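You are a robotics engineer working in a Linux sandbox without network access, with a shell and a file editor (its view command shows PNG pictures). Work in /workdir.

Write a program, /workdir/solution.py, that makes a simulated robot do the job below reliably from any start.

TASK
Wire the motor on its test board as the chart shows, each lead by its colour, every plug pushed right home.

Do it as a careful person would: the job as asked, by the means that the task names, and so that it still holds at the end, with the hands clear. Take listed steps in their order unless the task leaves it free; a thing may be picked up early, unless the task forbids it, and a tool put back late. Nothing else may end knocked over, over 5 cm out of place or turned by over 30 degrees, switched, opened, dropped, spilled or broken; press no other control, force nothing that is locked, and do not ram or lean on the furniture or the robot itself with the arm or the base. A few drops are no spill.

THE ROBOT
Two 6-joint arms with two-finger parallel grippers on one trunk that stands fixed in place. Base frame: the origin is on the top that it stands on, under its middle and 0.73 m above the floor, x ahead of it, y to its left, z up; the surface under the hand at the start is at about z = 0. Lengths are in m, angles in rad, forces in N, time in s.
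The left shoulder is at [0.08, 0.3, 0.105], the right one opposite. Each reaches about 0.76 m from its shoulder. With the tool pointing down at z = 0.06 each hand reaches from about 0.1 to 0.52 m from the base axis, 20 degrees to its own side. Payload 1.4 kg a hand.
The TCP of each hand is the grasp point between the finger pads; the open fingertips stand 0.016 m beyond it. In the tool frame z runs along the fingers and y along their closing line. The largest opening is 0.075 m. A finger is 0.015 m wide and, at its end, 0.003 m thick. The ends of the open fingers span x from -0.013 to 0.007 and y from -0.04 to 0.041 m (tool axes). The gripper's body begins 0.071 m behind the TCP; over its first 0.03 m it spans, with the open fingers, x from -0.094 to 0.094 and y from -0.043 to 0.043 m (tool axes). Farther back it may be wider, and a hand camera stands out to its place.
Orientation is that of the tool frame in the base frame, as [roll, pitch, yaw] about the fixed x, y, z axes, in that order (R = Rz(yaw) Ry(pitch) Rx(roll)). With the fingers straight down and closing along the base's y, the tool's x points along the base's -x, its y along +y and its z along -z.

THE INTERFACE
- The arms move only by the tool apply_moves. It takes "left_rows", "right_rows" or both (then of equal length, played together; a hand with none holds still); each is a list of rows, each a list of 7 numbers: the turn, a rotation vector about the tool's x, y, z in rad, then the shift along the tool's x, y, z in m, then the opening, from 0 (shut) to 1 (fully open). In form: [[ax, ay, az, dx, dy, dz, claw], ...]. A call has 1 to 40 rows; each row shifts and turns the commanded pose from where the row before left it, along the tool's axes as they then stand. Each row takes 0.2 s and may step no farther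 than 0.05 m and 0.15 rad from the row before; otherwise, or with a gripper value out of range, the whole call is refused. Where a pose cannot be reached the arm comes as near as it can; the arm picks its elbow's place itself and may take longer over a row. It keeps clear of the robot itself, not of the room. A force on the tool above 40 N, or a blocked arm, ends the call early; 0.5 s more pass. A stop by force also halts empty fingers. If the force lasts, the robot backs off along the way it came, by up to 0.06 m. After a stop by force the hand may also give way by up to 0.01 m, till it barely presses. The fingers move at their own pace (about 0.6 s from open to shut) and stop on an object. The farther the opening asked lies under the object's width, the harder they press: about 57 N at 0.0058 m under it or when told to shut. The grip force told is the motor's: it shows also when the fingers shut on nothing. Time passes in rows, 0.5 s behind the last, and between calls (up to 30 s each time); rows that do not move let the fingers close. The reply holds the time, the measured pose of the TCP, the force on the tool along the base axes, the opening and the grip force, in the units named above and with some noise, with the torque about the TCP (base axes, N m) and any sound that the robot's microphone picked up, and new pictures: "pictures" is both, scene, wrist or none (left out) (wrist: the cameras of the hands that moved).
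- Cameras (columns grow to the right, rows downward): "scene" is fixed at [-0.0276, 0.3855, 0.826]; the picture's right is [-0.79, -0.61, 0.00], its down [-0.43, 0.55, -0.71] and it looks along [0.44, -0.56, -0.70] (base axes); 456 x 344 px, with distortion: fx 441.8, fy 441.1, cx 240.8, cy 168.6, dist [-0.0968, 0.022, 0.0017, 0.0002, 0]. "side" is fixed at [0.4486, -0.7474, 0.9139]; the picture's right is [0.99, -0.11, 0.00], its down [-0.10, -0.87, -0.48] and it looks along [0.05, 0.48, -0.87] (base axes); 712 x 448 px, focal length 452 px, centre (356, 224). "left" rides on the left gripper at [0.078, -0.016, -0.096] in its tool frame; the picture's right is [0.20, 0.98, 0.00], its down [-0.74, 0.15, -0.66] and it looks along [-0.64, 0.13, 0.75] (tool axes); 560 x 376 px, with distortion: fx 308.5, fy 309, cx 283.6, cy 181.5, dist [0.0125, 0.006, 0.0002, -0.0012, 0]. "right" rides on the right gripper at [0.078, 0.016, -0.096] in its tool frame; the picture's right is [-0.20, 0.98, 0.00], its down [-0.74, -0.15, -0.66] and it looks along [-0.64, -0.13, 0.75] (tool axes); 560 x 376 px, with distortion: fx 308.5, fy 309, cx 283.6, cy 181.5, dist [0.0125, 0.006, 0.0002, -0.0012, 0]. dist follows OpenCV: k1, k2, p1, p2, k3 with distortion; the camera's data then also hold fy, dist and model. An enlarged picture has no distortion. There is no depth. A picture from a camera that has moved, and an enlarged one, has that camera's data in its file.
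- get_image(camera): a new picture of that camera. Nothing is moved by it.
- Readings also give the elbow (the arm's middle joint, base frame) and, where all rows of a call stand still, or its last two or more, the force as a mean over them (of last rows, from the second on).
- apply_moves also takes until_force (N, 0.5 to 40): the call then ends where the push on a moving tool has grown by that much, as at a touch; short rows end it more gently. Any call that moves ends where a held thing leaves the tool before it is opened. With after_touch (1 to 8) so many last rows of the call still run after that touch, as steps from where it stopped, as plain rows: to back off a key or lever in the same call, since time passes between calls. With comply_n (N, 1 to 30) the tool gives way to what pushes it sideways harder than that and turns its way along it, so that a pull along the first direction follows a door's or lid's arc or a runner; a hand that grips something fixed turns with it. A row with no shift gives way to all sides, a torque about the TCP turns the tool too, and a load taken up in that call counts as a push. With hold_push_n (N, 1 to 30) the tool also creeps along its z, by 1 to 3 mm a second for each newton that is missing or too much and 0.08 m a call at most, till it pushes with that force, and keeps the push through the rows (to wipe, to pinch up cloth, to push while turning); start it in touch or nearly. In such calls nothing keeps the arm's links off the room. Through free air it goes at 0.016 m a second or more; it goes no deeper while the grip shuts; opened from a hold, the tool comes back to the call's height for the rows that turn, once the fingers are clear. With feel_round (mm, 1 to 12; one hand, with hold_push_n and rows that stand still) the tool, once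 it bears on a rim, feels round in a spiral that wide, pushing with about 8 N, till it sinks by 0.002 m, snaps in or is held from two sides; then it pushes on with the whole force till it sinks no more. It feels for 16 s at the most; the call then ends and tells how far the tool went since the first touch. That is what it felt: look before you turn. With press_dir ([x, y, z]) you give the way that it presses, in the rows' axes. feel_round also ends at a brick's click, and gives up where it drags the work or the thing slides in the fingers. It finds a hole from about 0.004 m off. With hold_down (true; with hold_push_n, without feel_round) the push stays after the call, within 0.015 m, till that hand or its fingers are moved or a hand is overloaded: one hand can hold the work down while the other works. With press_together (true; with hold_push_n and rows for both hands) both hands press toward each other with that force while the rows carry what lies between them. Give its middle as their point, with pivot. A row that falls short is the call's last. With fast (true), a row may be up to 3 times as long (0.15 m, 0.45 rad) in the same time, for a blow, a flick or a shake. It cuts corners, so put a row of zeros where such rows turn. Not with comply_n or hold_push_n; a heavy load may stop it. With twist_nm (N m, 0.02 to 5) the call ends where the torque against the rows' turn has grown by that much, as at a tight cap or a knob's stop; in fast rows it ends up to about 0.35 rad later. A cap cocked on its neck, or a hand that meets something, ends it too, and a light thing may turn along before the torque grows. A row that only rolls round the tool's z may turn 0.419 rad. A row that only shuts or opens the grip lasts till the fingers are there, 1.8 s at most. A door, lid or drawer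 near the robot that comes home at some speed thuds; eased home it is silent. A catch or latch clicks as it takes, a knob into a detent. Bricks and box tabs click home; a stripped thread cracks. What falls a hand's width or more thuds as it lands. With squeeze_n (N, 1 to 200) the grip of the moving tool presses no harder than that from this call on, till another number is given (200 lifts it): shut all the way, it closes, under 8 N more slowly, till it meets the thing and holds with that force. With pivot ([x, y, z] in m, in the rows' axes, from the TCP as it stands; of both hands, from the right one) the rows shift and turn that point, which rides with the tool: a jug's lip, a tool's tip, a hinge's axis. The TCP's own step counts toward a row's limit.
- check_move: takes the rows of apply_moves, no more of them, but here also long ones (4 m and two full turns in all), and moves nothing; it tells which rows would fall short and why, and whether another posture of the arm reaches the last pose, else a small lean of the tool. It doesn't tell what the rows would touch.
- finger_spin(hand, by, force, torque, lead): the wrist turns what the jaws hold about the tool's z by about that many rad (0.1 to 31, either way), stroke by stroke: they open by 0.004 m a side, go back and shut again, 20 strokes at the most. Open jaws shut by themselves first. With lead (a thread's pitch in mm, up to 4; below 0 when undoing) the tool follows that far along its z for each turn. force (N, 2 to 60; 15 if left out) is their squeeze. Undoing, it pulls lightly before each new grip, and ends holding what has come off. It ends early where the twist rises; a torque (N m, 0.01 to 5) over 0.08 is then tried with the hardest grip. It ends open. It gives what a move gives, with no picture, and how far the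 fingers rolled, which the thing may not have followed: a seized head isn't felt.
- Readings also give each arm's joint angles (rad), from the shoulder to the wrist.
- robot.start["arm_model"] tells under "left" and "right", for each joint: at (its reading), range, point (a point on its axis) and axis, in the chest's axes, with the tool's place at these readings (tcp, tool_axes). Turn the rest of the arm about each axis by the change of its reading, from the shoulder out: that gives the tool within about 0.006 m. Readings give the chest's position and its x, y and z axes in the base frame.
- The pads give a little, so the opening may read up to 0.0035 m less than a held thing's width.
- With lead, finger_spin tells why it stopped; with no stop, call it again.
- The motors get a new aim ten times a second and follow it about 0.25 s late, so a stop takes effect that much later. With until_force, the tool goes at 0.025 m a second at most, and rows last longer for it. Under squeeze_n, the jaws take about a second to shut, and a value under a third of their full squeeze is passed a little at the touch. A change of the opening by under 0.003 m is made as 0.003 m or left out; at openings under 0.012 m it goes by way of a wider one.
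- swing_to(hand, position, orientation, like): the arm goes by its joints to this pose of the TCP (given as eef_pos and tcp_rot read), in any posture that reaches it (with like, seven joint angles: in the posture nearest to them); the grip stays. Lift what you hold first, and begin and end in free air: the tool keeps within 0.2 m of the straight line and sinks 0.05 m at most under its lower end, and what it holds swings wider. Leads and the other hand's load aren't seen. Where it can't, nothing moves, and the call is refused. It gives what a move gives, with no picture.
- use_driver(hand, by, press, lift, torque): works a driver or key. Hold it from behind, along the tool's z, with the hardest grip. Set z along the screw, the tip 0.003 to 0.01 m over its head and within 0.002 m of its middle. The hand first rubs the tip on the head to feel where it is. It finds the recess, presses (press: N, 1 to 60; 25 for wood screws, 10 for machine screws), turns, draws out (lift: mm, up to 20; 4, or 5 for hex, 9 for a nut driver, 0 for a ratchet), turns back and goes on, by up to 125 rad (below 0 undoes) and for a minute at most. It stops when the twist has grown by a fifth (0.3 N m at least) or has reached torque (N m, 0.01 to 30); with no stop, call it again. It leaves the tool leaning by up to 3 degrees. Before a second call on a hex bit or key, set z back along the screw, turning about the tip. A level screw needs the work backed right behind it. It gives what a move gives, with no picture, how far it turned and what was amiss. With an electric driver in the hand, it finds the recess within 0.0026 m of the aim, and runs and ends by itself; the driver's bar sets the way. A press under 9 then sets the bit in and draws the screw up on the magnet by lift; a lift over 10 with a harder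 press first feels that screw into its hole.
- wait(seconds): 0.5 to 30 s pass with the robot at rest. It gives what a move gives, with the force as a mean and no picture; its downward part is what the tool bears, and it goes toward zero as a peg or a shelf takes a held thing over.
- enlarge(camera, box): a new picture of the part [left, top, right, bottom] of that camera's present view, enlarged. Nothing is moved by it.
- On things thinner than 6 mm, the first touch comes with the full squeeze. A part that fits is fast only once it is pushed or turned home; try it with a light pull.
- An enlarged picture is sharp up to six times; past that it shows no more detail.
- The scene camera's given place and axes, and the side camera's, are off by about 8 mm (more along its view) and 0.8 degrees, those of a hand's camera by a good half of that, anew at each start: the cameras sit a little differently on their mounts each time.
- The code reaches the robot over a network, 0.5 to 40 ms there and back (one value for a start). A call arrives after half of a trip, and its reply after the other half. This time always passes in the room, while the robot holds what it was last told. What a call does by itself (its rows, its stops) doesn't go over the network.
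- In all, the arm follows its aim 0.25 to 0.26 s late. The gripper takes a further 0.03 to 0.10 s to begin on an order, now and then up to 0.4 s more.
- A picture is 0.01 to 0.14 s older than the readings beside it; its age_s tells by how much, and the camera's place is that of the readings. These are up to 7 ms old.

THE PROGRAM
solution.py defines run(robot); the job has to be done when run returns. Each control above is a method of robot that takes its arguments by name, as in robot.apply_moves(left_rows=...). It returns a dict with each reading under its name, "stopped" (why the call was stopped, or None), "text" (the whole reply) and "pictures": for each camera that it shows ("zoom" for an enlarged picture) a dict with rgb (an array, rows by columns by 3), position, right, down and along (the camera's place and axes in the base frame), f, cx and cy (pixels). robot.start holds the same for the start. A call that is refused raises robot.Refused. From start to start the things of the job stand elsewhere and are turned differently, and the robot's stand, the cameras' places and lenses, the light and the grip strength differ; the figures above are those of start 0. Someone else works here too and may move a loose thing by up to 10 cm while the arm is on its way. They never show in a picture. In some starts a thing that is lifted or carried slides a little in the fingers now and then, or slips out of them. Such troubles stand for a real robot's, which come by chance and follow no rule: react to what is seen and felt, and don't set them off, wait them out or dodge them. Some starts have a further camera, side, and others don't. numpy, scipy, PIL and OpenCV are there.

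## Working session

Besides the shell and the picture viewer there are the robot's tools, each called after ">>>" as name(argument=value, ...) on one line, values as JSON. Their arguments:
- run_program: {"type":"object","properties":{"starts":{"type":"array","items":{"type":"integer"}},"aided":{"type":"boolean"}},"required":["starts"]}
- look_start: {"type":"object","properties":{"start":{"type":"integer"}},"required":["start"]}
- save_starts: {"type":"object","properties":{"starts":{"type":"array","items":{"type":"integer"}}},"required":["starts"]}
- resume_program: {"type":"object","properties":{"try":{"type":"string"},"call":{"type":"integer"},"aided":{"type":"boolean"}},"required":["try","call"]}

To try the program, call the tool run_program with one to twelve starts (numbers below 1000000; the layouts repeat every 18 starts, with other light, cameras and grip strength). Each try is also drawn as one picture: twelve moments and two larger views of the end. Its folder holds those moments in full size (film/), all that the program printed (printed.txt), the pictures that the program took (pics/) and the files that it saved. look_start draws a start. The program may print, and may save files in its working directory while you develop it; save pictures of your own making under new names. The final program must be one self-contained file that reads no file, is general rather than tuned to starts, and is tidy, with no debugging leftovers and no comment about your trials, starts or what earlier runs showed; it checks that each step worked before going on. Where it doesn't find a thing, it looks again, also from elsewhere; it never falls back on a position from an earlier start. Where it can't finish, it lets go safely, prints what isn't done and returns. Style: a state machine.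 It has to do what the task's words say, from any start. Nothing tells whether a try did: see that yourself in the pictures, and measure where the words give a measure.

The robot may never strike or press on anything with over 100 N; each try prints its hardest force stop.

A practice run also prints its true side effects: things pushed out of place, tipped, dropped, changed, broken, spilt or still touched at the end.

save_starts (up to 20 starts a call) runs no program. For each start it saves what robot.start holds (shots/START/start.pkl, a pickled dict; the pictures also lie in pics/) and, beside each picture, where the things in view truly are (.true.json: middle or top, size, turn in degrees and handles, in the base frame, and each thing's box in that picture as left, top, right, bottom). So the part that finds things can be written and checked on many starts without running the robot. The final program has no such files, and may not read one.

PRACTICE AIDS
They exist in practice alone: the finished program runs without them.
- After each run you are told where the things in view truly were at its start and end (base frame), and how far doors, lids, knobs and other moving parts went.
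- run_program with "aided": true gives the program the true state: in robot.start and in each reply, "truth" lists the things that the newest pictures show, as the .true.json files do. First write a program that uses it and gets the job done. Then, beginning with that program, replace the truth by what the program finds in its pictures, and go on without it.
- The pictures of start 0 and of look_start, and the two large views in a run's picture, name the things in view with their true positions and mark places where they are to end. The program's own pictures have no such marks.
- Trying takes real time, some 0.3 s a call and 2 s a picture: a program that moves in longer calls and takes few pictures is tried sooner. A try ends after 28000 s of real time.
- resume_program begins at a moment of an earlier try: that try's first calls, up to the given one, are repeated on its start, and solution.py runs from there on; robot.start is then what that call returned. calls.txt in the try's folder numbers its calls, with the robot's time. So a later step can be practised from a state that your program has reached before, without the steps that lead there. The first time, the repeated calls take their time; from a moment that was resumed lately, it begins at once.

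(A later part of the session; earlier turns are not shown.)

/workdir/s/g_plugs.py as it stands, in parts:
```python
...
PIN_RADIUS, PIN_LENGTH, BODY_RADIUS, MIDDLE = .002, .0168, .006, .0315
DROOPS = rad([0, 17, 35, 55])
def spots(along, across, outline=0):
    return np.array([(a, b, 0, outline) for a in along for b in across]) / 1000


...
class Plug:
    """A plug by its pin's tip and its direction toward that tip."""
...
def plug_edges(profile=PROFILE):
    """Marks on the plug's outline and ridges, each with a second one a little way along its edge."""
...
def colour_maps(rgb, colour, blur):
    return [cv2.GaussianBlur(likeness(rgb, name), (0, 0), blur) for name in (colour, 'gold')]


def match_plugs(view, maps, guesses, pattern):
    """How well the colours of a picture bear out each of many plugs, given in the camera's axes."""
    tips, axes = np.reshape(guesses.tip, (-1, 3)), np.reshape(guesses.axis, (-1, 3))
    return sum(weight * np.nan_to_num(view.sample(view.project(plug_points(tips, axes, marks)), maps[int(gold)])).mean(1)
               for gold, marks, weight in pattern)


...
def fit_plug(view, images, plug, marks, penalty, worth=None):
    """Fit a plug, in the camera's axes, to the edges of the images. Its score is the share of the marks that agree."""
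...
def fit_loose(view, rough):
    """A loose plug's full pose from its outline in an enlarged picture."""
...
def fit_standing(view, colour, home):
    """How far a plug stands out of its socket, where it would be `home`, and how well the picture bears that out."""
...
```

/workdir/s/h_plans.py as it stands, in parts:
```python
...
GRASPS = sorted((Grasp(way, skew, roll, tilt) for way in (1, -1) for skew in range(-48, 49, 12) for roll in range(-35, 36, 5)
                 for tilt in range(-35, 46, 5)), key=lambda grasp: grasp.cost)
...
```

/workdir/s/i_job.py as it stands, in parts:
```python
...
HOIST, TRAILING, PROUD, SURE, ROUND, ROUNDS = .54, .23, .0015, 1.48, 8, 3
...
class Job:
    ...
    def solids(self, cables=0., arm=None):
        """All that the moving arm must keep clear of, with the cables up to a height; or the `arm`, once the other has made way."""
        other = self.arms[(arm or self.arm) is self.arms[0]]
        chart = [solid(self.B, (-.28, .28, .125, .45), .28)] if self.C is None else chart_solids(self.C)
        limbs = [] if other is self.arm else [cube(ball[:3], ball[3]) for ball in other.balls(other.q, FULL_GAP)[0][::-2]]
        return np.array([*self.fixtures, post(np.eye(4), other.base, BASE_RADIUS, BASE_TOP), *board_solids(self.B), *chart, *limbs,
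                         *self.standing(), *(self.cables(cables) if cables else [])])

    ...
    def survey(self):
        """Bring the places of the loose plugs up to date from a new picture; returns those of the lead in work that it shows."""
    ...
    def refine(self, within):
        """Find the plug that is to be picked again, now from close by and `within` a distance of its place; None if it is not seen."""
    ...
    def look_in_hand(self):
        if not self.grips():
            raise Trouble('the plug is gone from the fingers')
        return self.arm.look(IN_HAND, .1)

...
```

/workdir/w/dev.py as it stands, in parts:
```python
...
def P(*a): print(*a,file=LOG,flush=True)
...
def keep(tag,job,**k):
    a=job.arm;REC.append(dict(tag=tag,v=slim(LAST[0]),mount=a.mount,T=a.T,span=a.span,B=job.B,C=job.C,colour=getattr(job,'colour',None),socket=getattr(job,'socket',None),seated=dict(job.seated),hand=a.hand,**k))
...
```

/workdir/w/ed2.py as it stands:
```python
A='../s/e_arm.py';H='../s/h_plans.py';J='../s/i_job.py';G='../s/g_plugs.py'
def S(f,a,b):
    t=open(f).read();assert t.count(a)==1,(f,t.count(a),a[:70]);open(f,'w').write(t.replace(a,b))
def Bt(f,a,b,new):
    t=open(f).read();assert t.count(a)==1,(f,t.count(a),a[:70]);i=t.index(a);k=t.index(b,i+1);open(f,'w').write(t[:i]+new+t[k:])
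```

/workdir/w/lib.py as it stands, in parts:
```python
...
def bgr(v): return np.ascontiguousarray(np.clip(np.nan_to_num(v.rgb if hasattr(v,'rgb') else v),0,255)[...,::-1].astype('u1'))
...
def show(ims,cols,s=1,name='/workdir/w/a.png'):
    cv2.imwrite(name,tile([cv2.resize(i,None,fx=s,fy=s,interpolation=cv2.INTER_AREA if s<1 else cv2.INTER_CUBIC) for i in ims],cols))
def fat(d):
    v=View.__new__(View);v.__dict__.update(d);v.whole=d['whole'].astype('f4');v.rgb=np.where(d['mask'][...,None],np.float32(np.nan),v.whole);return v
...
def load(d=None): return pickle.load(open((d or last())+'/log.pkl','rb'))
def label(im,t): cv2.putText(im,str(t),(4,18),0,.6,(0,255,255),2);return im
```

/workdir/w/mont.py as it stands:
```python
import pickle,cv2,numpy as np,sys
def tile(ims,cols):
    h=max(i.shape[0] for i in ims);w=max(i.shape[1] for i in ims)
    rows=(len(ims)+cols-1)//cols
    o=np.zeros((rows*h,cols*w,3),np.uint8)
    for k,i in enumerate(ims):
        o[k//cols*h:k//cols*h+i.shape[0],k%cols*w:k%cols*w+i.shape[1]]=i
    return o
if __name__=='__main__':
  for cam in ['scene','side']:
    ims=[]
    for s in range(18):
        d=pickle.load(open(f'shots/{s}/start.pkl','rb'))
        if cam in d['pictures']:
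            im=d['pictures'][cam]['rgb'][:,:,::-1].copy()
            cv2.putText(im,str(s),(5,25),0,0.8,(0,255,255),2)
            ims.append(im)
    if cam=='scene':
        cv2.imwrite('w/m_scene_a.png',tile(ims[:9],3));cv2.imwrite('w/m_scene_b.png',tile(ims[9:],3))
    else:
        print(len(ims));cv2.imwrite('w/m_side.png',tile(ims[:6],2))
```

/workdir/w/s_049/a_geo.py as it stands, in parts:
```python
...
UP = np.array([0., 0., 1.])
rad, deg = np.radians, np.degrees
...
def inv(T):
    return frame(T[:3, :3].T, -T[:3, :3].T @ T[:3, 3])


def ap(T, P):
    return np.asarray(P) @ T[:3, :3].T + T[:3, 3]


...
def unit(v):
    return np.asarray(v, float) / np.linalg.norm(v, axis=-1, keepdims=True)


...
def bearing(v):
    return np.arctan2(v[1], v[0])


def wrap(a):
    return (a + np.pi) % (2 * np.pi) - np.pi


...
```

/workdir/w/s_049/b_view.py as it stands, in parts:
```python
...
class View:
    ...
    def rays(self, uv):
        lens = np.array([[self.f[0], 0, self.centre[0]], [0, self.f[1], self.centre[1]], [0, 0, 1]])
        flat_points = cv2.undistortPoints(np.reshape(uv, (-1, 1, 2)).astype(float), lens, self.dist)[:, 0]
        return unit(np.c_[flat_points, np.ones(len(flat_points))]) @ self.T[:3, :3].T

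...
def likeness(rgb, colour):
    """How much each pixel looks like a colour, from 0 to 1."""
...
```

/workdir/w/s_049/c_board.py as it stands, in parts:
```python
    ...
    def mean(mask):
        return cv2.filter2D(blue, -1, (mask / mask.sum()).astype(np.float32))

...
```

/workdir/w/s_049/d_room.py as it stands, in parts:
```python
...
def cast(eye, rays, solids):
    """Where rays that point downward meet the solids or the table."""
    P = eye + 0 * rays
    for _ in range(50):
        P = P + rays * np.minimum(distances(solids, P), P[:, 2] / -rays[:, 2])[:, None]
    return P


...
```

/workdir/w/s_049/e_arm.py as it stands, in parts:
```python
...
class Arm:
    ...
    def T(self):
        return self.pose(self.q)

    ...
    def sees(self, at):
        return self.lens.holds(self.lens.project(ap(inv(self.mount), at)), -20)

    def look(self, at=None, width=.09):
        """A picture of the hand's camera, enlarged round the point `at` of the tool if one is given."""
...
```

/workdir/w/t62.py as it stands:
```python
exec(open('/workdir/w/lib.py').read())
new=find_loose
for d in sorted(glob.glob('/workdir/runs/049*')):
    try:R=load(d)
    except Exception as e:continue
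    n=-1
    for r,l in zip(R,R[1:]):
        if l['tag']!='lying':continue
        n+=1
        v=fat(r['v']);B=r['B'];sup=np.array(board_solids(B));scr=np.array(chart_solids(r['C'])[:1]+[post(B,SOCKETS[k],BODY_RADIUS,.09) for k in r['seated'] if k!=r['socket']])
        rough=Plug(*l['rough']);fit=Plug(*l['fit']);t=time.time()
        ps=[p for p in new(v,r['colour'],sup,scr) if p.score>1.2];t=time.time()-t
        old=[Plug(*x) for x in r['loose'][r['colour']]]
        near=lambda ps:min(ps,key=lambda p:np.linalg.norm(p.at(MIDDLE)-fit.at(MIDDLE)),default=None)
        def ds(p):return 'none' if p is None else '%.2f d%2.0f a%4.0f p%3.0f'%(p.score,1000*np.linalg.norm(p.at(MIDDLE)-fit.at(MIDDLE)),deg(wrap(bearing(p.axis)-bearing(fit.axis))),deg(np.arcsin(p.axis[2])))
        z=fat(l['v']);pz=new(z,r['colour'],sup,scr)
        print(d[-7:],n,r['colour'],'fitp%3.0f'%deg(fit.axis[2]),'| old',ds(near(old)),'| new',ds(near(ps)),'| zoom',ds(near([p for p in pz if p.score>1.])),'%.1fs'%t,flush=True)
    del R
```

```bash
cd /workdir/w; cat > e.py <<'E'
from ed2 import *
S(G,"""    hits = cast(eye, rays[::1 + len(rays) // 500], np.r_[supports, screens])
""","""    droops = DROOPS[:2] if colour == 'white' else DROOPS
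    hits = cast(eye, rays[::1 + len(rays) * len(droops) // 880], np.r_[supports, screens])
""")
S(G,"DROOPS if colour != 'white' else DROOPS[:2])","droops)")
E
python3 e.py;timeout 570 python3 t62.py > t62.txt; wc -l t62.txt; awk '{print}' t62.txt | grep -v 'fitp *-\?[0-5] | old [0-9.]* d [0-7] a *-\?[0-9] p  0 | new [0-9.]* d [0-7] a *-\?[0-9] p *-\?0 | zoom [0-9.]* d [0-7] a *-\?[0-9] p *-\?0 ' | cut -c6- >t62b.txt; wc -l t62b.txt; head -130 t62b.txt
```

```text
379 t62.txt
159 t62b.txt
21 2 brown fitp -1 | old 1.24 d156 a-141 p  0 | new 1.24 d156 a-141 p  0 | zoom 1.21 d16 a  -8 p  0 0.2s
21 3 brown fitp -1 | old none | new none | zoom 1.27 d17 a 178 p  0 0.1s
21 4 brown fitp  1 | old none | new 1.21 d125 a 129 p-35 | zoom 1.23 d18 a 179 p  0 0.2s
21 5 brown fitp  8 | old 1.30 d 6 a  -4 p  0 | new 1.30 d 6 a  -3 p  0 | zoom 1.39 d 6 a  -4 p  0 0.2s
21 6 brown fitp-14 | old 1.80 d 4 a  -1 p  0 | new 1.84 d11 a  -5 p-35 | zoom 1.89 d 1 a  -0 p -9 0.1s
21 8 brown fitp  4 | old 1.26 d 9 a  -6 p  0 | new 1.39 d17 a   9 p-55 | zoom 1.37 d10 a  -2 p  0 0.2s
21 9 brown fitp-14 | old 1.80 d 5 a  -0 p  0 | new 1.83 d10 a  -4 p-35 | zoom 1.88 d 2 a  -1 p-15 0.1s
21 10 brown fitp -3 | old 1.33 d 8 a  -5 p  0 | new none | zoom 1.35 d 9 a   5 p  0 0.2s
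21 11 brown fitp-17 | old 1.80 d 2 a  -2 p  0 | new 1.84 d12 a  -1 p-26 | zoom 1.98 d 2 a  -2 p  0 0.1s
21 12 brown fitp-12 | old none | new none | zoom 1.67 d20 a 162 p-55 0.2s
21 13 brown fitp-13 | old 1.25 d18 a 169 p  0 | new 1.24 d18 a 169 p  0 | zoom 1.31 d19 a 168 p  0 0.2s
21 16 blue fitp-18 | old 1.89 d 9 a  -2 p  0 | new 1.89 d 8 a  -1 p  0 | zoom 1.93 d 8 a  -2 p  0 0.1s
21 17 blue fitp-15 | old 1.80 d 9 a  -4 p  0 | new 1.80 d 9 a  -3 p  0 | zoom 2.00 d 9 a  -3 p  0 0.2s
21 20 green fitp-16 | old 1.90 d 6 a  -3 p  0 | new 1.89 d 6 a  -2 p  0 | zoom 2.02 d 6 a  -2 p  0 0.2s
21 21 green fitp-14 | old 1.90 d 8 a  -1 p  0 | new 1.90 d 8 a  -1 p  0 | zoom 2.02 d 8 a  -1 p  0 0.1s
25 3 brown fitp-12 | old 2.00 d 6 a  -2 p  0 | new 2.00 d 6 a  -2 p  0 | zoom 1.50 d17 a 170 p-55 0.3s
25 4 brown fitp-11 | old 2.00 d 6 a  -2 p  0 | new 2.00 d 6 a  -2 p  0 | zoom 1.99 d 6 a  -2 p  0 0.3s
25 5 brown fitp-12 | old 1.98 d 6 a  -2 p  0 | new 1.98 d 6 a  -2 p  0 | zoom 1.99 d 6 a  -2 p  0 0.4s
25 14 green fitp -6 | old none | new none | zoom 1.15 d16 a 169 p  0 0.1s
25 17 green fitp-16 | old 2.01 d 5 a  -2 p  0 | new 2.01 d 5 a  -2 p  0 | zoom 2.02 d 5 a  -2 p  0 0.2s
25 18 green fitp-17 | old 2.02 d 8 a  -1 p  0 | new 2.02 d 8 a  -1 p  0 | zoom 2.02 d 9 a  -1 p  0 0.1s
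26 4 brown fitp-11 | old 1.95 d 4 a   0 p  0 | new 1.92 d 3 a   0 p  0 | zoom 2.01 d 3 a   1 p  0 0.3s
26 5 brown fitp-11 | old 1.95 d 3 a   0 p  0 | new 1.96 d 3 a  -0 p  0 | zoom 2.02 d 3 a   1 p  0 0.2s
26 10 blue fitp-18 | old 1.94 d 9 a  -0 p  0 | new 1.94 d 9 a   0 p  0 | zoom 2.02 d 9 a   0 p  0 0.1s
26 11 blue fitp-16 | old 1.93 d 7 a   1 p  0 | new 1.97 d 8 a   1 p  0 | zoom 2.02 d 9 a   1 p  0 0.1s
26 16 green fitp-12 | old 1.90 d 4 a  -1 p  0 | new 1.88 d 4 a  -1 p  0 | zoom 2.01 d 4 a   0 p  0 0.1s
26 17 green fitp-11 | old 1.86 d 5 a   1 p  0 | new 1.85 d 5 a   0 p  0 | zoom 1.98 d 5 a   2 p  0 0.1s
26 28 white fitp -6 | old 1.75 d 7 a  -1 p  0 | new 1.75 d 7 a  -1 p  0 | zoom 1.80 d 6 a  -1 p  0 0.1s
26 30 white fitp  1 | old 1.60 d11 a   1 p  0 | new 1.60 d11 a   1 p  0 | zoom 1.72 d13 a  -0 p  0 0.1s
26 32 white fitp -2 | old 1.68 d 8 a   0 p  0 | new 1.68 d 8 a   0 p  0 | zoom 1.80 d 9 a   0 p  0 0.1s
26 34 white fitp-13 | old 1.70 d 7 a   0 p  0 | new 1.70 d 7 a   0 p  0 | zoom 1.80 d 7 a   2 p  0 0.2s
26 35 white fitp-13 | old 1.61 d 7 a  -0 p  0 | new 1.61 d 7 a  -0 p  0 | zoom 1.79 d 6 a  -0 p  0 0.3s
27 2 brown fitp-12 | old 1.94 d 2 a   3 p  0 | new 1.94 d 2 a   3 p  0 | zoom 2.02 d 1 a   1 p  0 0.3s
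27 3 brown fitp-12 | old 1.97 d 3 a   3 p  0 | new 1.97 d 2 a   3 p  0 | zoom 2.02 d 2 a   1 p  0 0.3s
27 6 blue fitp-14 | old 1.91 d 6 a   3 p  0 | new 1.91 d 6 a   3 p  0 | zoom 2.02 d 5 a   0 p  0 0.3s
27 7 blue fitp-15 | old 1.92 d 6 a   3 p  0 | new 1.91 d 6 a   3 p  0 | zoom 2.02 d 5 a   0 p  0 0.2s
27 13 green fitp -5 | old 1.99 d 4 a   0 p  0 | new 1.26 d11 a-176 p  0 | zoom 2.02 d 4 a   0 p  0 0.2s
27 14 green fitp -9 | old 1.97 d 6 a   1 p  0 | new 1.99 d 6 a   1 p  0 | zoom 2.02 d 6 a   1 p  0 0.3s
27 15 green fitp -3 | old 2.01 d 9 a  -1 p  0 | new 2.01 d 9 a  -1 p  0 | zoom 2.02 d 9 a  -1 p  0 0.2s
27 16 green fitp-12 | old 1.71 d 5 a  -1 p  0 | new 1.73 d 5 a  -1 p  0 | zoom 1.34 d19 a-168 p  0 0.2s
27 17 green fitp-12 | old 1.84 d 5 a  -0 p  0 | new 1.84 d 5 a  -0 p  0 | zoom 1.41 d17 a-168 p  0 0.2s
27 18 green fitp -6 | old 1.76 d 5 a   0 p  0 | new 1.76 d 5 a   0 p  0 | zoom 1.28 d19 a-168 p  0 0.1s
27 19 green fitp-12 | old 1.79 d 6 a   2 p  0 | new 1.79 d 5 a   3 p  0 | zoom 1.43 d10 a-175 p-35 0.2s
27 25 red fitp  0 | old 1.86 d 8 a   1 p  0 | new 1.86 d 8 a   1 p  0 | zoom 2.02 d 8 a   0 p  0 0.2s
27 26 red fitp  0 | old 1.88 d 8 a   0 p  0 | new 1.88 d 8 a   0 p  0 | zoom 2.02 d 8 a   0 p  0 0.2s
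27 30 white fitp  0 | old none | new none | zoom 1.23 d26 a -44 p  0 0.2s
29 0 brown fitp  0 | old 2.01 d 5 a  -0 p  0 | new 2.00 d 4 a  -0 p  0 | zoom 2.02 d34 a  -1 p  0 0.1s
29 4 brown fitp-10 | old 1.96 d 4 a  -1 p  0 | new 1.96 d 4 a  -1 p  0 | zoom 2.02 d 4 a   0 p  0 0.3s
29 5 brown fitp-11 | old 1.97 d 4 a  -1 p  0 | new 1.98 d 4 a  -0 p  0 | zoom 2.02 d 4 a   0 p  0 0.3s
29 8 blue fitp-26 | old 1.87 d11 a   3 p  0 | new 1.93 d11 a   2 p  0 | zoom 2.00 d11 a   5 p  0 0.2s
29 9 blue fitp-26 | old 1.89 d11 a   2 p  0 | new 1.96 d11 a   2 p  0 | zoom 2.00 d11 a   3 p  0 0.1s
29 10 green fitp -0 | old 2.00 d11 a  -1 p  0 | new 2.00 d11 a  -1 p  0 | zoom 2.02 d11 a  -1 p  0 0.1s
29 11 green fitp  1 | old 1.92 d11 a  -4 p  0 | new 1.92 d11 a  -4 p  0 | zoom 2.01 d10 a  -4 p  0 0.1s
29 14 green fitp-17 | old 1.82 d 3 a  -3 p  0 | new 1.82 d 3 a  -3 p  0 | zoom 1.85 d 2 a  -3 p  0 0.1s
29 15 green fitp-11 | old 1.73 d 4 a  -1 p  0 | new 1.73 d 4 a  -1 p  0 | zoom 1.86 d12 a   5 p-35 0.1s
29 16 green fitp  2 | old 1.61 d14 a  -4 p  0 | new 1.61 d14 a  -4 p  0 | zoom 1.82 d 8 a  10 p-17 0.1s
29 17 green fitp-18 | old 1.96 d10 a  -3 p  0 | new 1.95 d 6 a  -1 p-11 | zoom 2.01 d10 a  -6 p  0 0.2s
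29 18 green fitp-15 | old 1.98 d 7 a  -2 p  0 | new 1.98 d 7 a  -2 p  0 | zoom 2.02 d 7 a  -3 p  0 0.2s
29 19 green fitp-17 | old 2.01 d 8 a  -4 p  0 | new 1.99 d 7 a  -4 p  0 | zoom 2.02 d 7 a  -3 p  0 0.2s
31 0 brown fitp  0 | old 1.79 d 3 a  -1 p  0 | new 1.78 d 3 a  -1 p  0 | zoom 1.99 d34 a  -2 p  0 0.2s
31 2 brown fitp-11 | old 1.82 d 5 a   0 p  0 | new 1.84 d 5 a   0 p  0 | zoom 2.00 d 4 a  -1 p  0 0.3s
31 3 brown fitp-11 | old 1.81 d 2 a   2 p  0 | new 1.82 d 3 a   2 p  0 | zoom 1.99 d 4 a   3 p  0 0.3s
31 4 brown fitp-11 | old 1.88 d 4 a   2 p  0 | new 1.88 d 4 a   2 p  0 | zoom 1.99 d 5 a   2 p  0 0.2s
31 5 brown fitp -6 | old 1.93 d 1 a   1 p  0 | new 1.93 d 1 a   1 p  0 | zoom 2.02 d 1 a   1 p  0 0.4s
31 6 brown fitp -7 | old 1.98 d 1 a   1 p  0 | new 1.98 d 1 a   0 p  0 | zoom 2.01 d 0 a   0 p  0 0.3s
31 16 brown fitp  0 | old 1.96 d 8 a   2 p  0 | new 1.96 d 8 a   1 p  0 | zoom 2.01 d 8 a   1 p  0 0.2s
31 17 brown fitp -0 | old 1.97 d 6 a   2 p  0 | new 1.87 d19 a   5 p-35 | zoom 1.90 d19 a   4 p-35 0.2s
31 22 green fitp  0 | old 1.83 d 9 a  -1 p  0 | new 1.83 d 9 a  -1 p  0 | zoom 2.02 d 8 a  -1 p  0 0.2s
31 23 green fitp  1 | old 1.83 d 9 a  -2 p  0 | new 1.82 d10 a  -1 p  0 | zoom 1.90 d 8 a  -2 p  0 0.2s
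31 25 green fitp -0 | old 1.90 d 7 a  -0 p  0 | new 1.90 d 7 a  -0 p  0 | zoom 1.98 d 8 a   0 p  0 0.2s
31 26 green fitp  6 | old 1.95 d11 a  -3 p  0 | new 1.94 d11 a  -2 p  0 | zoom 2.02 d12 a  -2 p  0 0.2s
31 27 green fitp  6 | old 1.91 d12 a  -4 p  0 | new 1.87 d12 a  -3 p  0 | zoom 1.97 d13 a  -3 p  0 0.2s
31 28 green fitp-19 | old 1.62 d 9 a   2 p  0 | new 1.62 d 9 a   2 p  0 | zoom 1.88 d 3 a   0 p-17 0.2s
31 29 green fitp-19 | old 1.62 d 6 a  -4 p  0 | new 1.62 d 7 a  -5 p  0 | zoom 1.83 d 0 a   0 p-17 0.1s
31 30 green fitp -8 | old 1.97 d 7 a  -3 p  0 | new 1.97 d 7 a  -3 p  0 | zoom 2.00 d 8 a  -1 p  0 0.2s
31 31 green fitp -8 | old 1.91 d 7 a  -2 p  0 | new 1.92 d 7 a  -2 p  0 | zoom 2.00 d 8 a   0 p  0 0.2s
34 1 brown fitp  2 | old 1.60 d 6 a  -1 p  0 | new 1.60 d 6 a  -1 p  0 | zoom 1.14 d11 a 180 p  0 0.4s
34 4 brown fitp-17 | old 1.92 d 8 a   4 p  0 | new 1.94 d 9 a   3 p  0 | zoom 1.99 d 9 a   4 p  0 0.5s
34 5 brown fitp-18 | old 1.98 d 9 a   4 p  0 | new 1.97 d10 a   3 p  0 | zoom 2.02 d10 a   2 p  0 0.6s
34 8 brown fitp -6 | old 1.95 d 3 a   1 p  0 | new 1.95 d 3 a   0 p  0 | zoom 2.02 d 3 a   0 p  0 0.3s
34 12 blue fitp-12 | old 1.89 d 4 a  -0 p  0 | new 1.90 d 4 a  -0 p  0 | zoom 1.97 d 3 a   2 p  0 0.2s
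34 13 blue fitp-11 | old 1.91 d 3 a   2 p  0 | new 1.93 d 3 a   3 p  0 | zoom 1.97 d 3 a  -0 p  0 0.2s
34 14 green fitp  1 | old 1.71 d 4 a  -1 p  0 | new 1.79 d26 a   0 p-55 | zoom 1.83 d26 a   1 p-55 0.3s
34 19 green fitp-17 | old 1.76 d 5 a  -1 p  0 | new 1.79 d 1 a   2 p-17 | zoom 1.86 d 5 a  -0 p  0 0.1s
34 20 green fitp-17 | old 1.75 d 5 a  -2 p  0 | new 1.79 d 0 a   1 p-17 | zoom 1.89 d 1 a   1 p-17 0.2s
34 21 green fitp-11 | old 1.96 d 4 a  -0 p  0 | new 1.96 d 4 a  -0 p  0 | zoom 2.02 d 5 a  -0 p  0 0.2s
34 22 green fitp-12 | old 1.94 d 5 a   1 p  0 | new 1.94 d 5 a   1 p  0 | zoom 2.02 d 5 a   2 p  0 0.2s
46 4 brown fitp -9 | old 1.95 d 3 a  -1 p  0 | new 1.92 d 3 a  -1 p  0 | zoom 1.99 d 4 a   1 p  0 0.3s
46 5 brown fitp-14 | old 1.98 d 2 a  -0 p  0 | new 1.98 d 2 a  -0 p  0 | zoom 2.01 d 2 a   1 p  0 0.4s
46 8 blue fitp-24 | old 1.69 d 8 a  -5 p  0 | new 1.56 d 3 a  -1 p-17 | zoom 1.73 d 3 a  -2 p-17 0.1s
46 9 blue fitp-18 | old 1.41 d 8 a  -5 p  0 | new 1.50 d 2 a   0 p-17 | zoom 1.61 d 2 a  -0 p-17 0.1s
46 19 green fitp  1 | old 1.97 d10 a  -4 p  0 | new 1.97 d10 a  -4 p  0 | zoom 2.01 d10 a  -3 p  0 0.2s
46 22 green fitp -8 | old 1.86 d 4 a  -0 p  0 | new 1.88 d 4 a   1 p-13 | zoom 1.88 d 2 a   0 p  0 0.2s
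46 23 green fitp-10 | old 1.87 d 5 a  -1 p  0 | new 1.76 d10 a   5 p-35 | zoom 1.85 d10 a   5 p-35 0.2s
46 24 green fitp-11 | old 2.00 d10 a  -3 p  0 | new 2.00 d10 a  -3 p  0 | zoom 2.02 d10 a  -4 p  0 0.3s
46 25 green fitp-17 | old 1.38 d13 a  -4 p  0 | new 1.38 d13 a  -3 p  0 | zoom 1.42 d13 a  -4 p  0 0.2s
46 26 green fitp 14 | old 1.31 d 3 a   1 p  0 | new 1.27 d15 a 150 p-17 | zoom 1.38 d 4 a   4 p  0 0.5s
46 27 green fitp-17 | old 1.35 d11 a  -4 p  0 | new 1.42 d 6 a  -6 p-17 | zoom 1.50 d 7 a  -4 p-17 0.2s
46 28 green fitp -3 | old 1.31 d 9 a  -4 p  0 | new 1.41 d 8 a-168 p-35 | zoom 1.38 d 8 a  -2 p  0 0.4s
46 29 green fitp  0 | old 1.56 d 3 a  -4 p  0 | new 1.55 d 2 a  -4 p -3 | zoom 1.59 d 4 a  -2 p  0 0.2s
46 30 green fitp-11 | old 1.98 d11 a  -3 p  0 | new 1.98 d11 a  -3 p  0 | zoom 2.02 d11 a  -2 p  0 0.3s
46 31 green fitp-17 | old 1.38 d14 a  -4 p  0 | new 1.38 d14 a  -4 p  0 | zoom 1.42 d14 a  -5 p  0 0.2s
46 32 green fitp -1 | old 1.29 d10 a  -4 p  0 | new 1.28 d 6 a 142 p-17 | zoom 1.37 d 8 a  -4 p  0 0.5s
46 33 green fitp -4 | old 1.41 d14 a  -5 p  0 | new 1.55 d 2 a   4 p-17 | zoom 1.65 d 2 a   7 p-17 0.2s
46 34 green fitp-12 | old 1.97 d11 a  -3 p  0 | new 1.97 d11 a  -3 p  0 | zoom 2.02 d12 a  -2 p  0 0.2s
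46 35 green fitp-17 | old 1.37 d14 a  -5 p  0 | new 1.37 d14 a  -5 p  0 | zoom 1.42 d14 a  -5 p  0 0.2s
46 36 green fitp -9 | old 1.33 d 2 a   3 p  0 | new 1.31 d 6 a 129 p  0 | zoom 1.43 d 7 a-167 p-17 0.6s
46 38 green fitp -3 | old 1.50 d 9 a  -2 p  0 | new 1.50 d 9 a  -2 p  0 | zoom 1.54 d10 a  -0 p  0 0.3s
46 42 red fitp -2 | old 2.00 d 1 a  -1 p  0 | new 1.80 d 7 a   3 p-17 | zoom 2.02 d 1 a  -1 p  0 0.2s
46 51 green fitp-12 | old 1.97 d10 a  -3 p  0 | new 1.96 d10 a  -3 p  0 | zoom 2.02 d11 a  -3 p  0 0.2s
46 52 green fitp-13 | old 2.00 d 9 a  -3 p  0 | new 2.01 d10 a  -3 p  0 | zoom 2.02 d10 a  -2 p  0 0.2s
46 53 green fitp -1 | old 1.31 d 8 a   3 p  0 | new 1.30 d11 a  12 p-35 | zoom 1.14 d18 a -14 p  0 0.2s
46 54 green fitp-14 | old 1.96 d 7 a   4 p  0 | new 1.96 d 7 a   4 p  0 | zoom 2.02 d 7 a   4 p  0 0.2s
46 62 green fitp-15 | old 1.62 d 3 a   4 p  0 | new 1.64 d 3 a  -1 p-17 | zoom 1.59 d21 a -25 p-55 0.4s
46 63 green fitp -6 | old 1.53 d 4 a   3 p  0 | new 1.60 d 4 a  -7 p-17 | zoom 1.74 d 4 a  -6 p-17 0.3s
46 64 green fitp -1 | old 1.44 d 4 a  -2 p  0 | new 1.43 d 3 a  -1 p  0 | zoom 1.69 d 9 a -18 p-17 0.3s
46 65 green fitp-14 | old 1.58 d 2 a   5 p  0 | new 1.58 d 2 a   5 p  0 | zoom none 0.3s
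46 66 green fitp -5 | old 1.55 d 5 a   3 p  0 | new 1.59 d 2 a  -9 p-17 | zoom 1.73 d 2 a -11 p-17 0.5s
46 67 green fitp-13 | old 1.65 d 2 a   5 p  0 | new 1.65 d 2 a   5 p  0 | zoom none 0.3s
53 2 brown fitp-13 | old 1.94 d 3 a  -0 p  0 | new 1.89 d 3 a   0 p  0 | zoom 1.98 d 4 a   2 p  0 0.4s
53 3 brown fitp-18 | old 1.91 d 6 a   2 p  0 | new 1.90 d 6 a   0 p  0 | zoom 1.98 d 6 a   2 p  0 0.3s
53 6 blue fitp-23 | old 1.91 d10 a   1 p  0 | new 1.89 d10 a   0 p  0 | zoom 2.02 d11 a   1 p  0 0.2s
53 7 blue fitp-23 | old 1.93 d 9 a   2 p  0 | new 1.94 d 9 a   1 p  0 | zoom 2.02 d 9 a   3 p  0 0.2s
53 8 blue fitp-17 | old 1.95 d 6 a   2 p  0 | new 1.95 d 6 a   2 p  0 | zoom 2.02 d 6 a   1 p  0 0.4s
53 9 blue fitp-17 | old 1.95 d 7 a   3 p  0 | new 1.97 d 7 a   3 p  0 | zoom 2.02 d 7 a   3 p  0 0.2s
53 11 green fitp  0 | old 1.91 d10 a  -2 p  0 | new 1.91 d10 a  -2 p  0 | zoom 2.01 d 8 a  -1 p  0 0.2s
53 14 green fitp-14 | old 1.86 d 2 a  -1 p  0 | new 1.87 d 2 a   1 p-13 | zoom 1.87 d 2 a  -2 p  0 0.2s
53 15 green fitp-14 | old 1.83 d 3 a  -2 p  0 | new 1.83 d 2 a   0 p-13 | zoom 1.87 d12 a   4 p-35 0.2s
53 16 green fitp -1 | old 1.58 d16 a  -4 p  0 | new 1.60 d 8 a   5 p-17 | zoom 1.79 d 9 a   4 p-17 0.2s
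53 17 green fitp -9 | old 2.00 d11 a  -3 p  0 | new 2.01 d11 a  -4 p  0 | zoom 2.02 d11 a  -3 p  0 0.2s
```

```bash
cd /workdir; cat > w/t61.py <<'E'
exec(open('/workdir/w/lib.py').read())
ims=[]
for s,ns in (('21',[2,3,5,10,12]),('25',[14]),('46',[25,53])):
    R=load('/workdir/runs/049_start'+s);L=[r for r,l in zip(R,R[1:]) if l['tag']=='lying']
    for n in ns:
        r=L[n];v=fat(r['v']);im=bgr(v.rgb);m=(likeness(v.rgb,r['colour'])*255).astype('u1')
        ims+=[label(im,f'{s} {n}'),np.dstack([m,m,(likeness(v.rgb,'gold')*255).astype('u1')])]
show(ims,4,.85)
E
python3 w/t61.py
```

```text
(no output)
```

View /workdir/w/a.png

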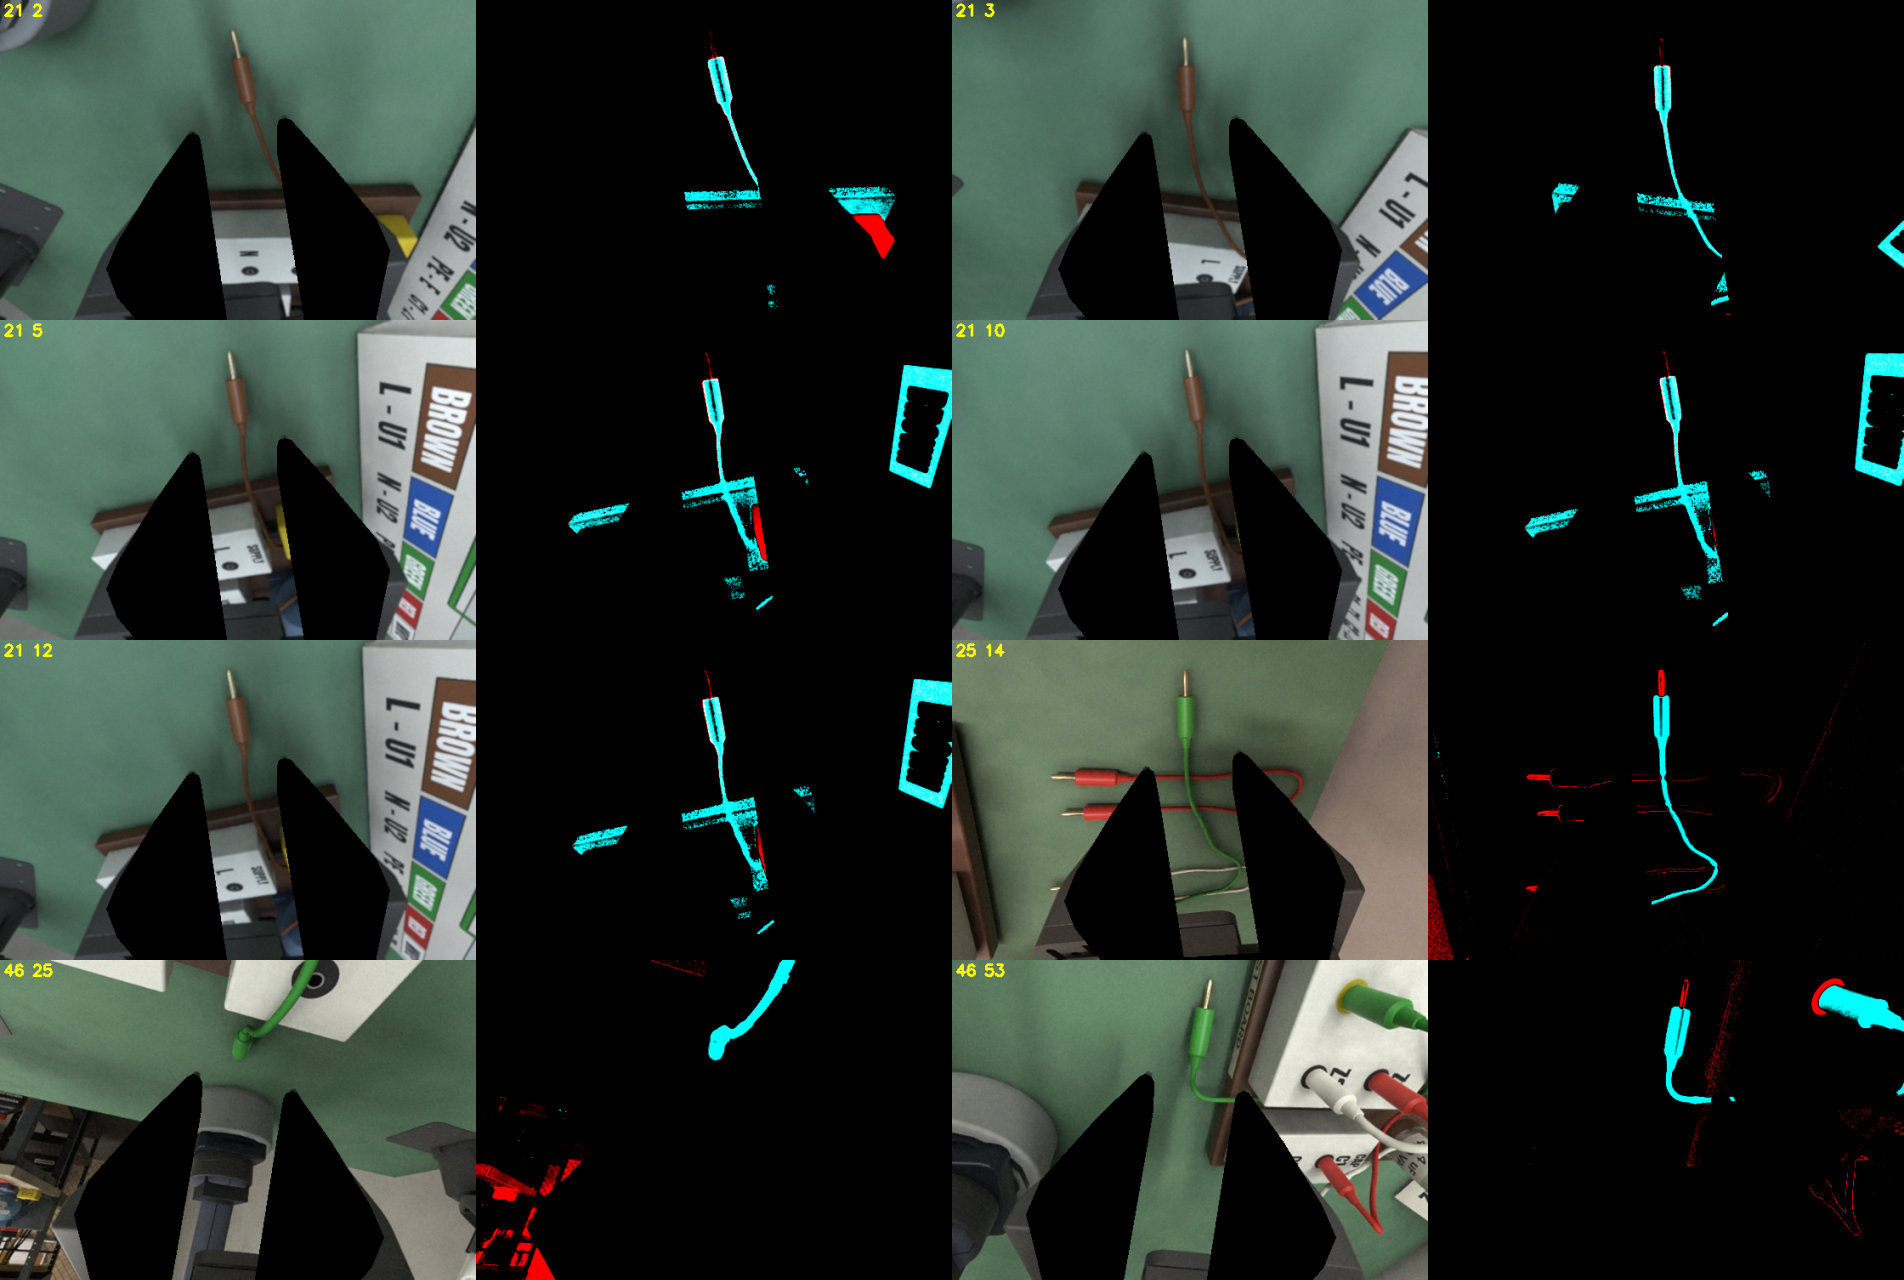

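```bash
cd /workdir/w; cp s_049/g_plugs.py ../s/g_plugs.py; cat > e.py <<'E'
from ed2 import *
S(G,"""    maps, eye = colour_maps(view.rgb, colour, .7), view.T[:3, 3]
""","""    maps, eye = colour_maps(view.rgb, colour, .7), view.T[:3, 3]
    if colour != 'white':
        maps[0] = cv2.morphologyEx(maps[0], cv2.MORPH_CLOSE, GLINT)
""")
S(G,"PIN_RADIUS, PIN_LENGTH, BODY_RADIUS, MIDDLE = .002, .0168, .006, .0315\n","PIN_RADIUS, PIN_LENGTH, BODY_RADIUS, MIDDLE = .002, .0168, .006, .0315\nGLINT = cv2.getStructuringElement(cv2.MORPH_ELLIPSE, (7, 7))\n")
E
python3 e.py; sed -i 's/z=fat(l\[.v.\]);pz=new(z,r\[.colour.\],sup,scr)/pz=[]/' t62.py; timeout 570 python3 t62.py > t62.txt; python3 - <<'E'
import re
for l in open('t62.txt'):
    m=re.findall(r'(?:old|new) (none|[\d.]+ d *\d+ a *-?\d+)',l)
    f=lambda s:None if s=='none' else [float(x) for x in re.findall(r'-?[\d.]+',s)]
    a,b=map(f,m)
    if a is None or b is None or abs(a[0]-b[0])>.12 or abs(a[1]-b[1])>2 or abs(a[2]-b[2])>4 or b[0]<1.5:print(l[5:].split('| zoom')[0])
E
```

```text
21 2 brown fitp -1 | old 1.24 d156 a-141 p  0 | new 1.68 d 5 a   6 p  0 
21 3 brown fitp -1 | old none | new 1.69 d 5 a  -7 p  0 
21 4 brown fitp  1 | old none | new 1.72 d 6 a -11 p  0 
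21 5 brown fitp  8 | old 1.30 d 6 a  -4 p  0 | new 1.73 d 7 a-177 p  0 
21 7 brown fitp -1 | old 1.29 d 6 a  -2 p  0 | new 1.75 d 7 a-176 p  0 
21 8 brown fitp  4 | old 1.26 d 9 a  -6 p  0 | new 1.88 d 7 a-179 p  0 
21 10 brown fitp -3 | old 1.33 d 8 a  -5 p  0 | new 1.74 d 7 a-179 p  0 
21 12 brown fitp-12 | old none | new 1.78 d 5 a  -4 p  0 
21 13 brown fitp-13 | old 1.25 d18 a 169 p  0 | new 1.81 d 5 a  -3 p  0 
25 14 green fitp -6 | old none | new 2.00 d 6 a  -1 p  0 
27 16 green fitp-12 | old 1.71 d 5 a  -1 p  0 | new 1.83 d 5 a   0 p  0 
27 29 white fitp -1 | old 1.49 d 7 a  -3 p  0 | new 1.49 d 7 a  -3 p  0 
27 30 white fitp  0 | old none | new none 
31 43 white fitp  3 | old 1.49 d 5 a  -0 p  0 | new 1.49 d 5 a  -0 p  0 
34 0 brown fitp  0 | old 1.59 d 5 a  -0 p  0 | new none 
34 1 brown fitp  2 | old 1.60 d 6 a  -1 p  0 | new 1.20 d15 a-178 p  0 
34 23 red fitp  1 | old 1.81 d 3 a  -1 p  0 | new 1.36 d 5 a  -4 p  0 
46 9 blue fitp-18 | old 1.41 d 8 a  -5 p  0 | new 1.41 d 8 a  -5 p  0 
46 25 green fitp-17 | old 1.38 d13 a  -4 p  0 | new 1.38 d13 a  -4 p  0 
46 26 green fitp 14 | old 1.31 d 3 a   1 p  0 | new 1.31 d 4 a   4 p  0 
46 27 green fitp-17 | old 1.35 d11 a  -4 p  0 | new 1.35 d11 a  -4 p  0 
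46 28 green fitp -3 | old 1.31 d 9 a  -4 p  0 | new 1.33 d 9 a 131 p  0 
46 31 green fitp-17 | old 1.38 d14 a  -4 p  0 | new 1.38 d14 a  -4 p  0 
46 32 green fitp -1 | old 1.29 d10 a  -4 p  0 | new 1.37 d16 a 177 p  0 
46 33 green fitp -4 | old 1.41 d14 a  -5 p  0 | new 1.41 d14 a  -5 p  0 
46 35 green fitp-17 | old 1.37 d14 a  -5 p  0 | new 1.38 d14 a  -5 p  0 
46 36 green fitp -9 | old 1.33 d 2 a   3 p  0 | new 1.34 d 1 a   4 p  0 
46 53 green fitp -1 | old 1.31 d 8 a   3 p  0 | new 1.95 d 6 a-179 p  0 
46 64 green fitp -1 | old 1.44 d 4 a  -2 p  0 | new 1.42 d 5 a  -2 p  0 
53 0 brown fitp  2 | old 1.85 d 3 a  -2 p  0 | new 1.49 d 3 a 174 p  0 
53 1 brown fitp  2 | old 1.83 d 4 a  -2 p  0 | new 1.49 d 6 a 178 p  0 
53 25 green fitp-17 | old 1.39 d16 a  -8 p  0 | new 1.39 d16 a  -9 p  0 
53 41 white fitp -1 | old 1.28 d 3 a  -2 p  0 | new 1.28 d 3 a  -2 p  0 
53 42 white fitp  8 | old 1.29 d 7 a  -1 p  0 | new 1.29 d 7 a  -1 p  0 
53 43 white fitp-13 | old 1.22 d10 a  -1 p  0 | new 1.22 d10 a  -1 p  0 
53 45 white fitp-21 | old 1.40 d 6 a   9 p  0 | new 1.40 d 6 a   9 p  0 
53 54 green fitp -9 | old 1.44 d 3 a   1 p  0 | new 1.41 d 2 a   1 p  0 
53 55 green fitp  2 | old 1.49 d 2 a  -2 p  0 | new 1.48 d 2 a  -2 p  0 
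53 62 green fitp  5 | old 1.63 d 8 a  -4 p  0 | new 1.56 d 4 a  -6 p  0 
```

```bash
cd /workdir/w; cp s_049/g_plugs.py ../s/g_plugs.py; cat > e.py <<'E'
from ed2 import *
Bt(G,"# What a plug looks like","class Plug",'''# What a plug looks like: which of the colour maps is meant, marks as plug_points takes them, and a weight.
OWN, FILLED, GOLD = range(3)
LOOSE_PATTERN = [(FILLED, spots([20, 24, 28, 32, 36, 40, 43], [-4, 0, 4]), 1.), (OWN, spots([50, 53, 57, 61], [0]), .4),
                 (GOLD, spots([3, 6, 9], [0]), .4), (OWN, spots([21, 28, 35, 42], [-8.5, 8.5]), -.6),
                 (OWN, spots([12, 14], [-4.5, 4.5], 4.5), -.6), (OWN, spots([51, 55], [-5.5, 5.5], -3), -.4)]
HELD_PATTERN = [(OWN, spots([20, 23, 26, 32], [-4.5, 0, 4.5]), 1.), (GOLD, spots([-3, -6], [0]), -.7), (GOLD, spots([2, 5, 8], [0]), .3),
                (OWN, spots([17.5], [-3, 3], 4), .4), (OWN, spots([15], [-4, 4], 4.5), -.5), (OWN, spots([20, 23, 26], [-7.5, 7.5]), -.5)]


''')
S(G,"""    return [cv2.GaussianBlur(likeness(rgb, name), (0, 0), blur) for name in (colour, 'gold')]
""",'''    """Where a picture has a plug's own colour, the same with the glint along its body filled in, and where it is gold."""
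    own, gold = (cv2.GaussianBlur(likeness(rgb, name), (0, 0), blur) for name in (colour, 'gold'))
    return [own, own if colour == 'white' else cv2.morphologyEx(own, cv2.MORPH_CLOSE, cv2.getStructuringElement(cv2.MORPH_ELLIPSE, (7, 7))), gold]
''')
S(G,"""maps[int(gold)])).mean(1)
               for gold, marks""","""maps[which])).mean(1)
               for which, marks""")
S(G,"""    depth = cv2.distanceTransform((maps[0] > .5).astype(np.uint8), cv2.DIST_L2, 5)
    rows, columns = np.nonzero((depth >= 2.5) & (depth > ndi.maximum_filter(depth, 5) - .7))
""","""    depths = np.array([cv2.distanceTransform((maps[which] > .5).astype(np.uint8), cv2.DIST_L2, 5) for which in (OWN, FILLED)])
    ridges = depths * ((depths >= 2.5) & (depths > ndi.maximum_filter(depths, (1, 5, 5)) - .7))
    depth = np.where(ridges[0] > 0, *ridges)
    rows, columns = np.nonzero(depth)
""")
Bt(G,"def fit_loose(","def fit_standing(",'''def fit_loose(view, colour, rough):
    """A loose plug's full pose from its outline in an enlarged picture; None if outline and colours do not bear it out."""
    def penalty(plug):
        plug = plug.moved(view.T)
        off = np.array([(plug.at(MIDDLE) - rough.at(MIDDLE))[2] / .003, plug.axis[2] / .06])
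        return np.r_[1.5 * np.sign(off) * np.sqrt(np.log1p(off ** 2)), np.cross(plug.axis, rough.axis)[2] / .2]

    image, middle, fits = np.sqrt(cv2.GaussianBlur(view.rgb, (0, 0), .7) + 4), rough.at(MIDDLE), []
    ray, maps = unit(middle - view.T[:3, 3]), colour_maps(view.rgb, colour, 2)
    for pitch, nearer in ((0, 0), (0, .012), (.3, .006), (-.3, .006)):
        axis = unit(rough.axis + pitch * UP)
        plug = fit_plug(view, [image], Plug(middle - nearer * ray + MIDDLE * axis, axis).moved(inv(view.T)), plug_edges(), penalty)
        if plug.score > .42 and match_plugs(view, maps, plug, LOOSE_PATTERN)[0] > 1.15:
            fits.append(plug.moved(view.T))
    return max((plug for plug in fits if np.linalg.norm(plug.at(MIDDLE) - middle) < .025), key=lambda plug: plug.score, default=None)


''')
Bt(J,"    def refine(","    def look_in_hand(",'''    def refine(self, within):
        """Find the plug that is to be picked again, now from close by and `within` a distance of its place; None if it is not seen."""
        def moved(plug):
            return np.linalg.norm(plug.at(MIDDLE) - self.plug.at(MIDDLE))

        seen = min((plug for plug in self.survey() if moved(plug) < within), key=moved, default=None)
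        alike, sure = seen and seen.axis @ self.plug.axis > .7 and moved(seen) < .02, seen and seen.score > SURE
        for rough in filter(None, (seen, self.plug) if alike or sure else (self.plug, seen)):
            at = ap(inv(self.arm.T), rough.at(.027))
            fit = self.arm.sees(at) and fit_loose(self.arm.look(at, .11), self.colour, rough)
            P('  lying', rough is seen, (rough.at(MIDDLE) - self.plug.at(MIDDLE)) * 1000, round(deg(wrap(bearing(rough.axis) - bearing(self.plug.axis)))), round(rough.score, 2), 'fit', *([(fit.at(MIDDLE) - rough.at(MIDDLE)) * 1000, deg([wrap(bearing(fit.axis) - bearing(rough.axis)), fit.axis[2]]), round(fit.score, 2)] if fit else [None]))  #D
            keep('lying', self, rough=(rough.tip, rough.axis), fit=((fit or rough).tip, (fit or rough).axis))  #D
            if fit:
                return fit
        return seen if sure or alike and self.setbacks > 1 else None

''')
S(J,"""        plug = self.refine(.015) or self.plug
""","""        plug = self.refine(.015)
        plug = plug if plug and plug.axis @ self.plug.axis > .7 else self.plug
""")
S(H,'''def plan_grasp(arm, plug, solids, failed=()):
    """The best way for this arm to take a lying plug, unlike the tool poses that have `failed`, and its cost; or None."""''',
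'''def plan_grasp(arm, plug, solids, failed=(), chosen=None):
    """The best way for this arm to take a lying plug, and its cost; or None.

    Tool poses like those that have `failed` cost more, and the way already `chosen` less."""''')
S(H,"""    for grasp in GRASPS:
        if grasp.cost >= best[1]:""","""    for grasp in [chosen, *GRASPS] if chosen else GRASPS:
        if grasp.cost >= best[1]:""")
S(H,"""                best = min(best, (grasp, grasp.cost + 12000 * max(enough - room, 0) + 30 * alike), key=lambda option: option[1])
""","""                cost = grasp.cost + 12000 * max(enough - room, 0) + 30 * alike - 25 * (grasp is chosen)
                best = min(best, (grasp, cost), key=lambda option: option[1])
""")
S(J,"plan_grasp(arm, plug, self.solids(), self.failed)[0]","plan_grasp(arm, plug, self.solids(), self.failed, self.grasp)[0]")
E
python3 e.py; timeout 570 python3 t62.py > t62.txt; python3 - <<'E'
import re
for l in open('t62.txt'):
    m=re.findall(r'(?:old|new) (none|[\d.]+ d *\d+ a *-?\d+)',l)
    f=lambda s:None if s=='none' else [float(x) for x in re.findall(r'-?[\d.]+',s)]
    a,b=map(f,m)
    if a is None or b is None or abs(a[0]-b[0])>.12 or abs(a[1]-b[1])>2 or abs(a[2]-b[2])>4:print(l[5:].split('| zoom')[0])
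E
```

```text
21 2 brown fitp -1 | old 1.24 d156 a-141 p  0 | new 1.67 d 5 a   5 p  0 
21 3 brown fitp -1 | old none | new 1.69 d 5 a  -6 p  0 
21 4 brown fitp  1 | old none | new 1.71 d 6 a -11 p  0 
21 5 brown fitp  8 | old 1.30 d 6 a  -4 p  0 | new 1.73 d 7 a-177 p  0 
21 7 brown fitp -1 | old 1.29 d 6 a  -2 p  0 | new 1.74 d 7 a-176 p  0 
21 8 brown fitp  4 | old 1.26 d 9 a  -6 p  0 | new 1.87 d 7 a-179 p  0 
21 10 brown fitp -3 | old 1.33 d 8 a  -5 p  0 | new 1.75 d 7 a-179 p  0 
21 12 brown fitp-12 | old none | new 1.77 d 5 a  -3 p  0 
21 13 brown fitp-13 | old 1.25 d18 a 169 p  0 | new 1.81 d 5 a  -2 p  0 
25 14 green fitp -6 | old none | new 2.00 d 6 a  -1 p  0 
27 16 green fitp-12 | old 1.71 d 5 a  -1 p  0 | new 1.83 d 5 a   0 p  0 
27 30 white fitp  0 | old none | new none 
46 28 green fitp -3 | old 1.31 d 9 a  -4 p  0 | new 1.33 d 9 a 131 p  0 
46 32 green fitp -1 | old 1.29 d10 a  -4 p  0 | new 1.38 d16 a 177 p  0 
46 53 green fitp -1 | old 1.31 d 8 a   3 p  0 | new 1.95 d 6 a-179 p  0 
53 62 green fitp  5 | old 1.63 d 8 a  -4 p  0 | new 1.56 d 4 a  -6 p  0 
```

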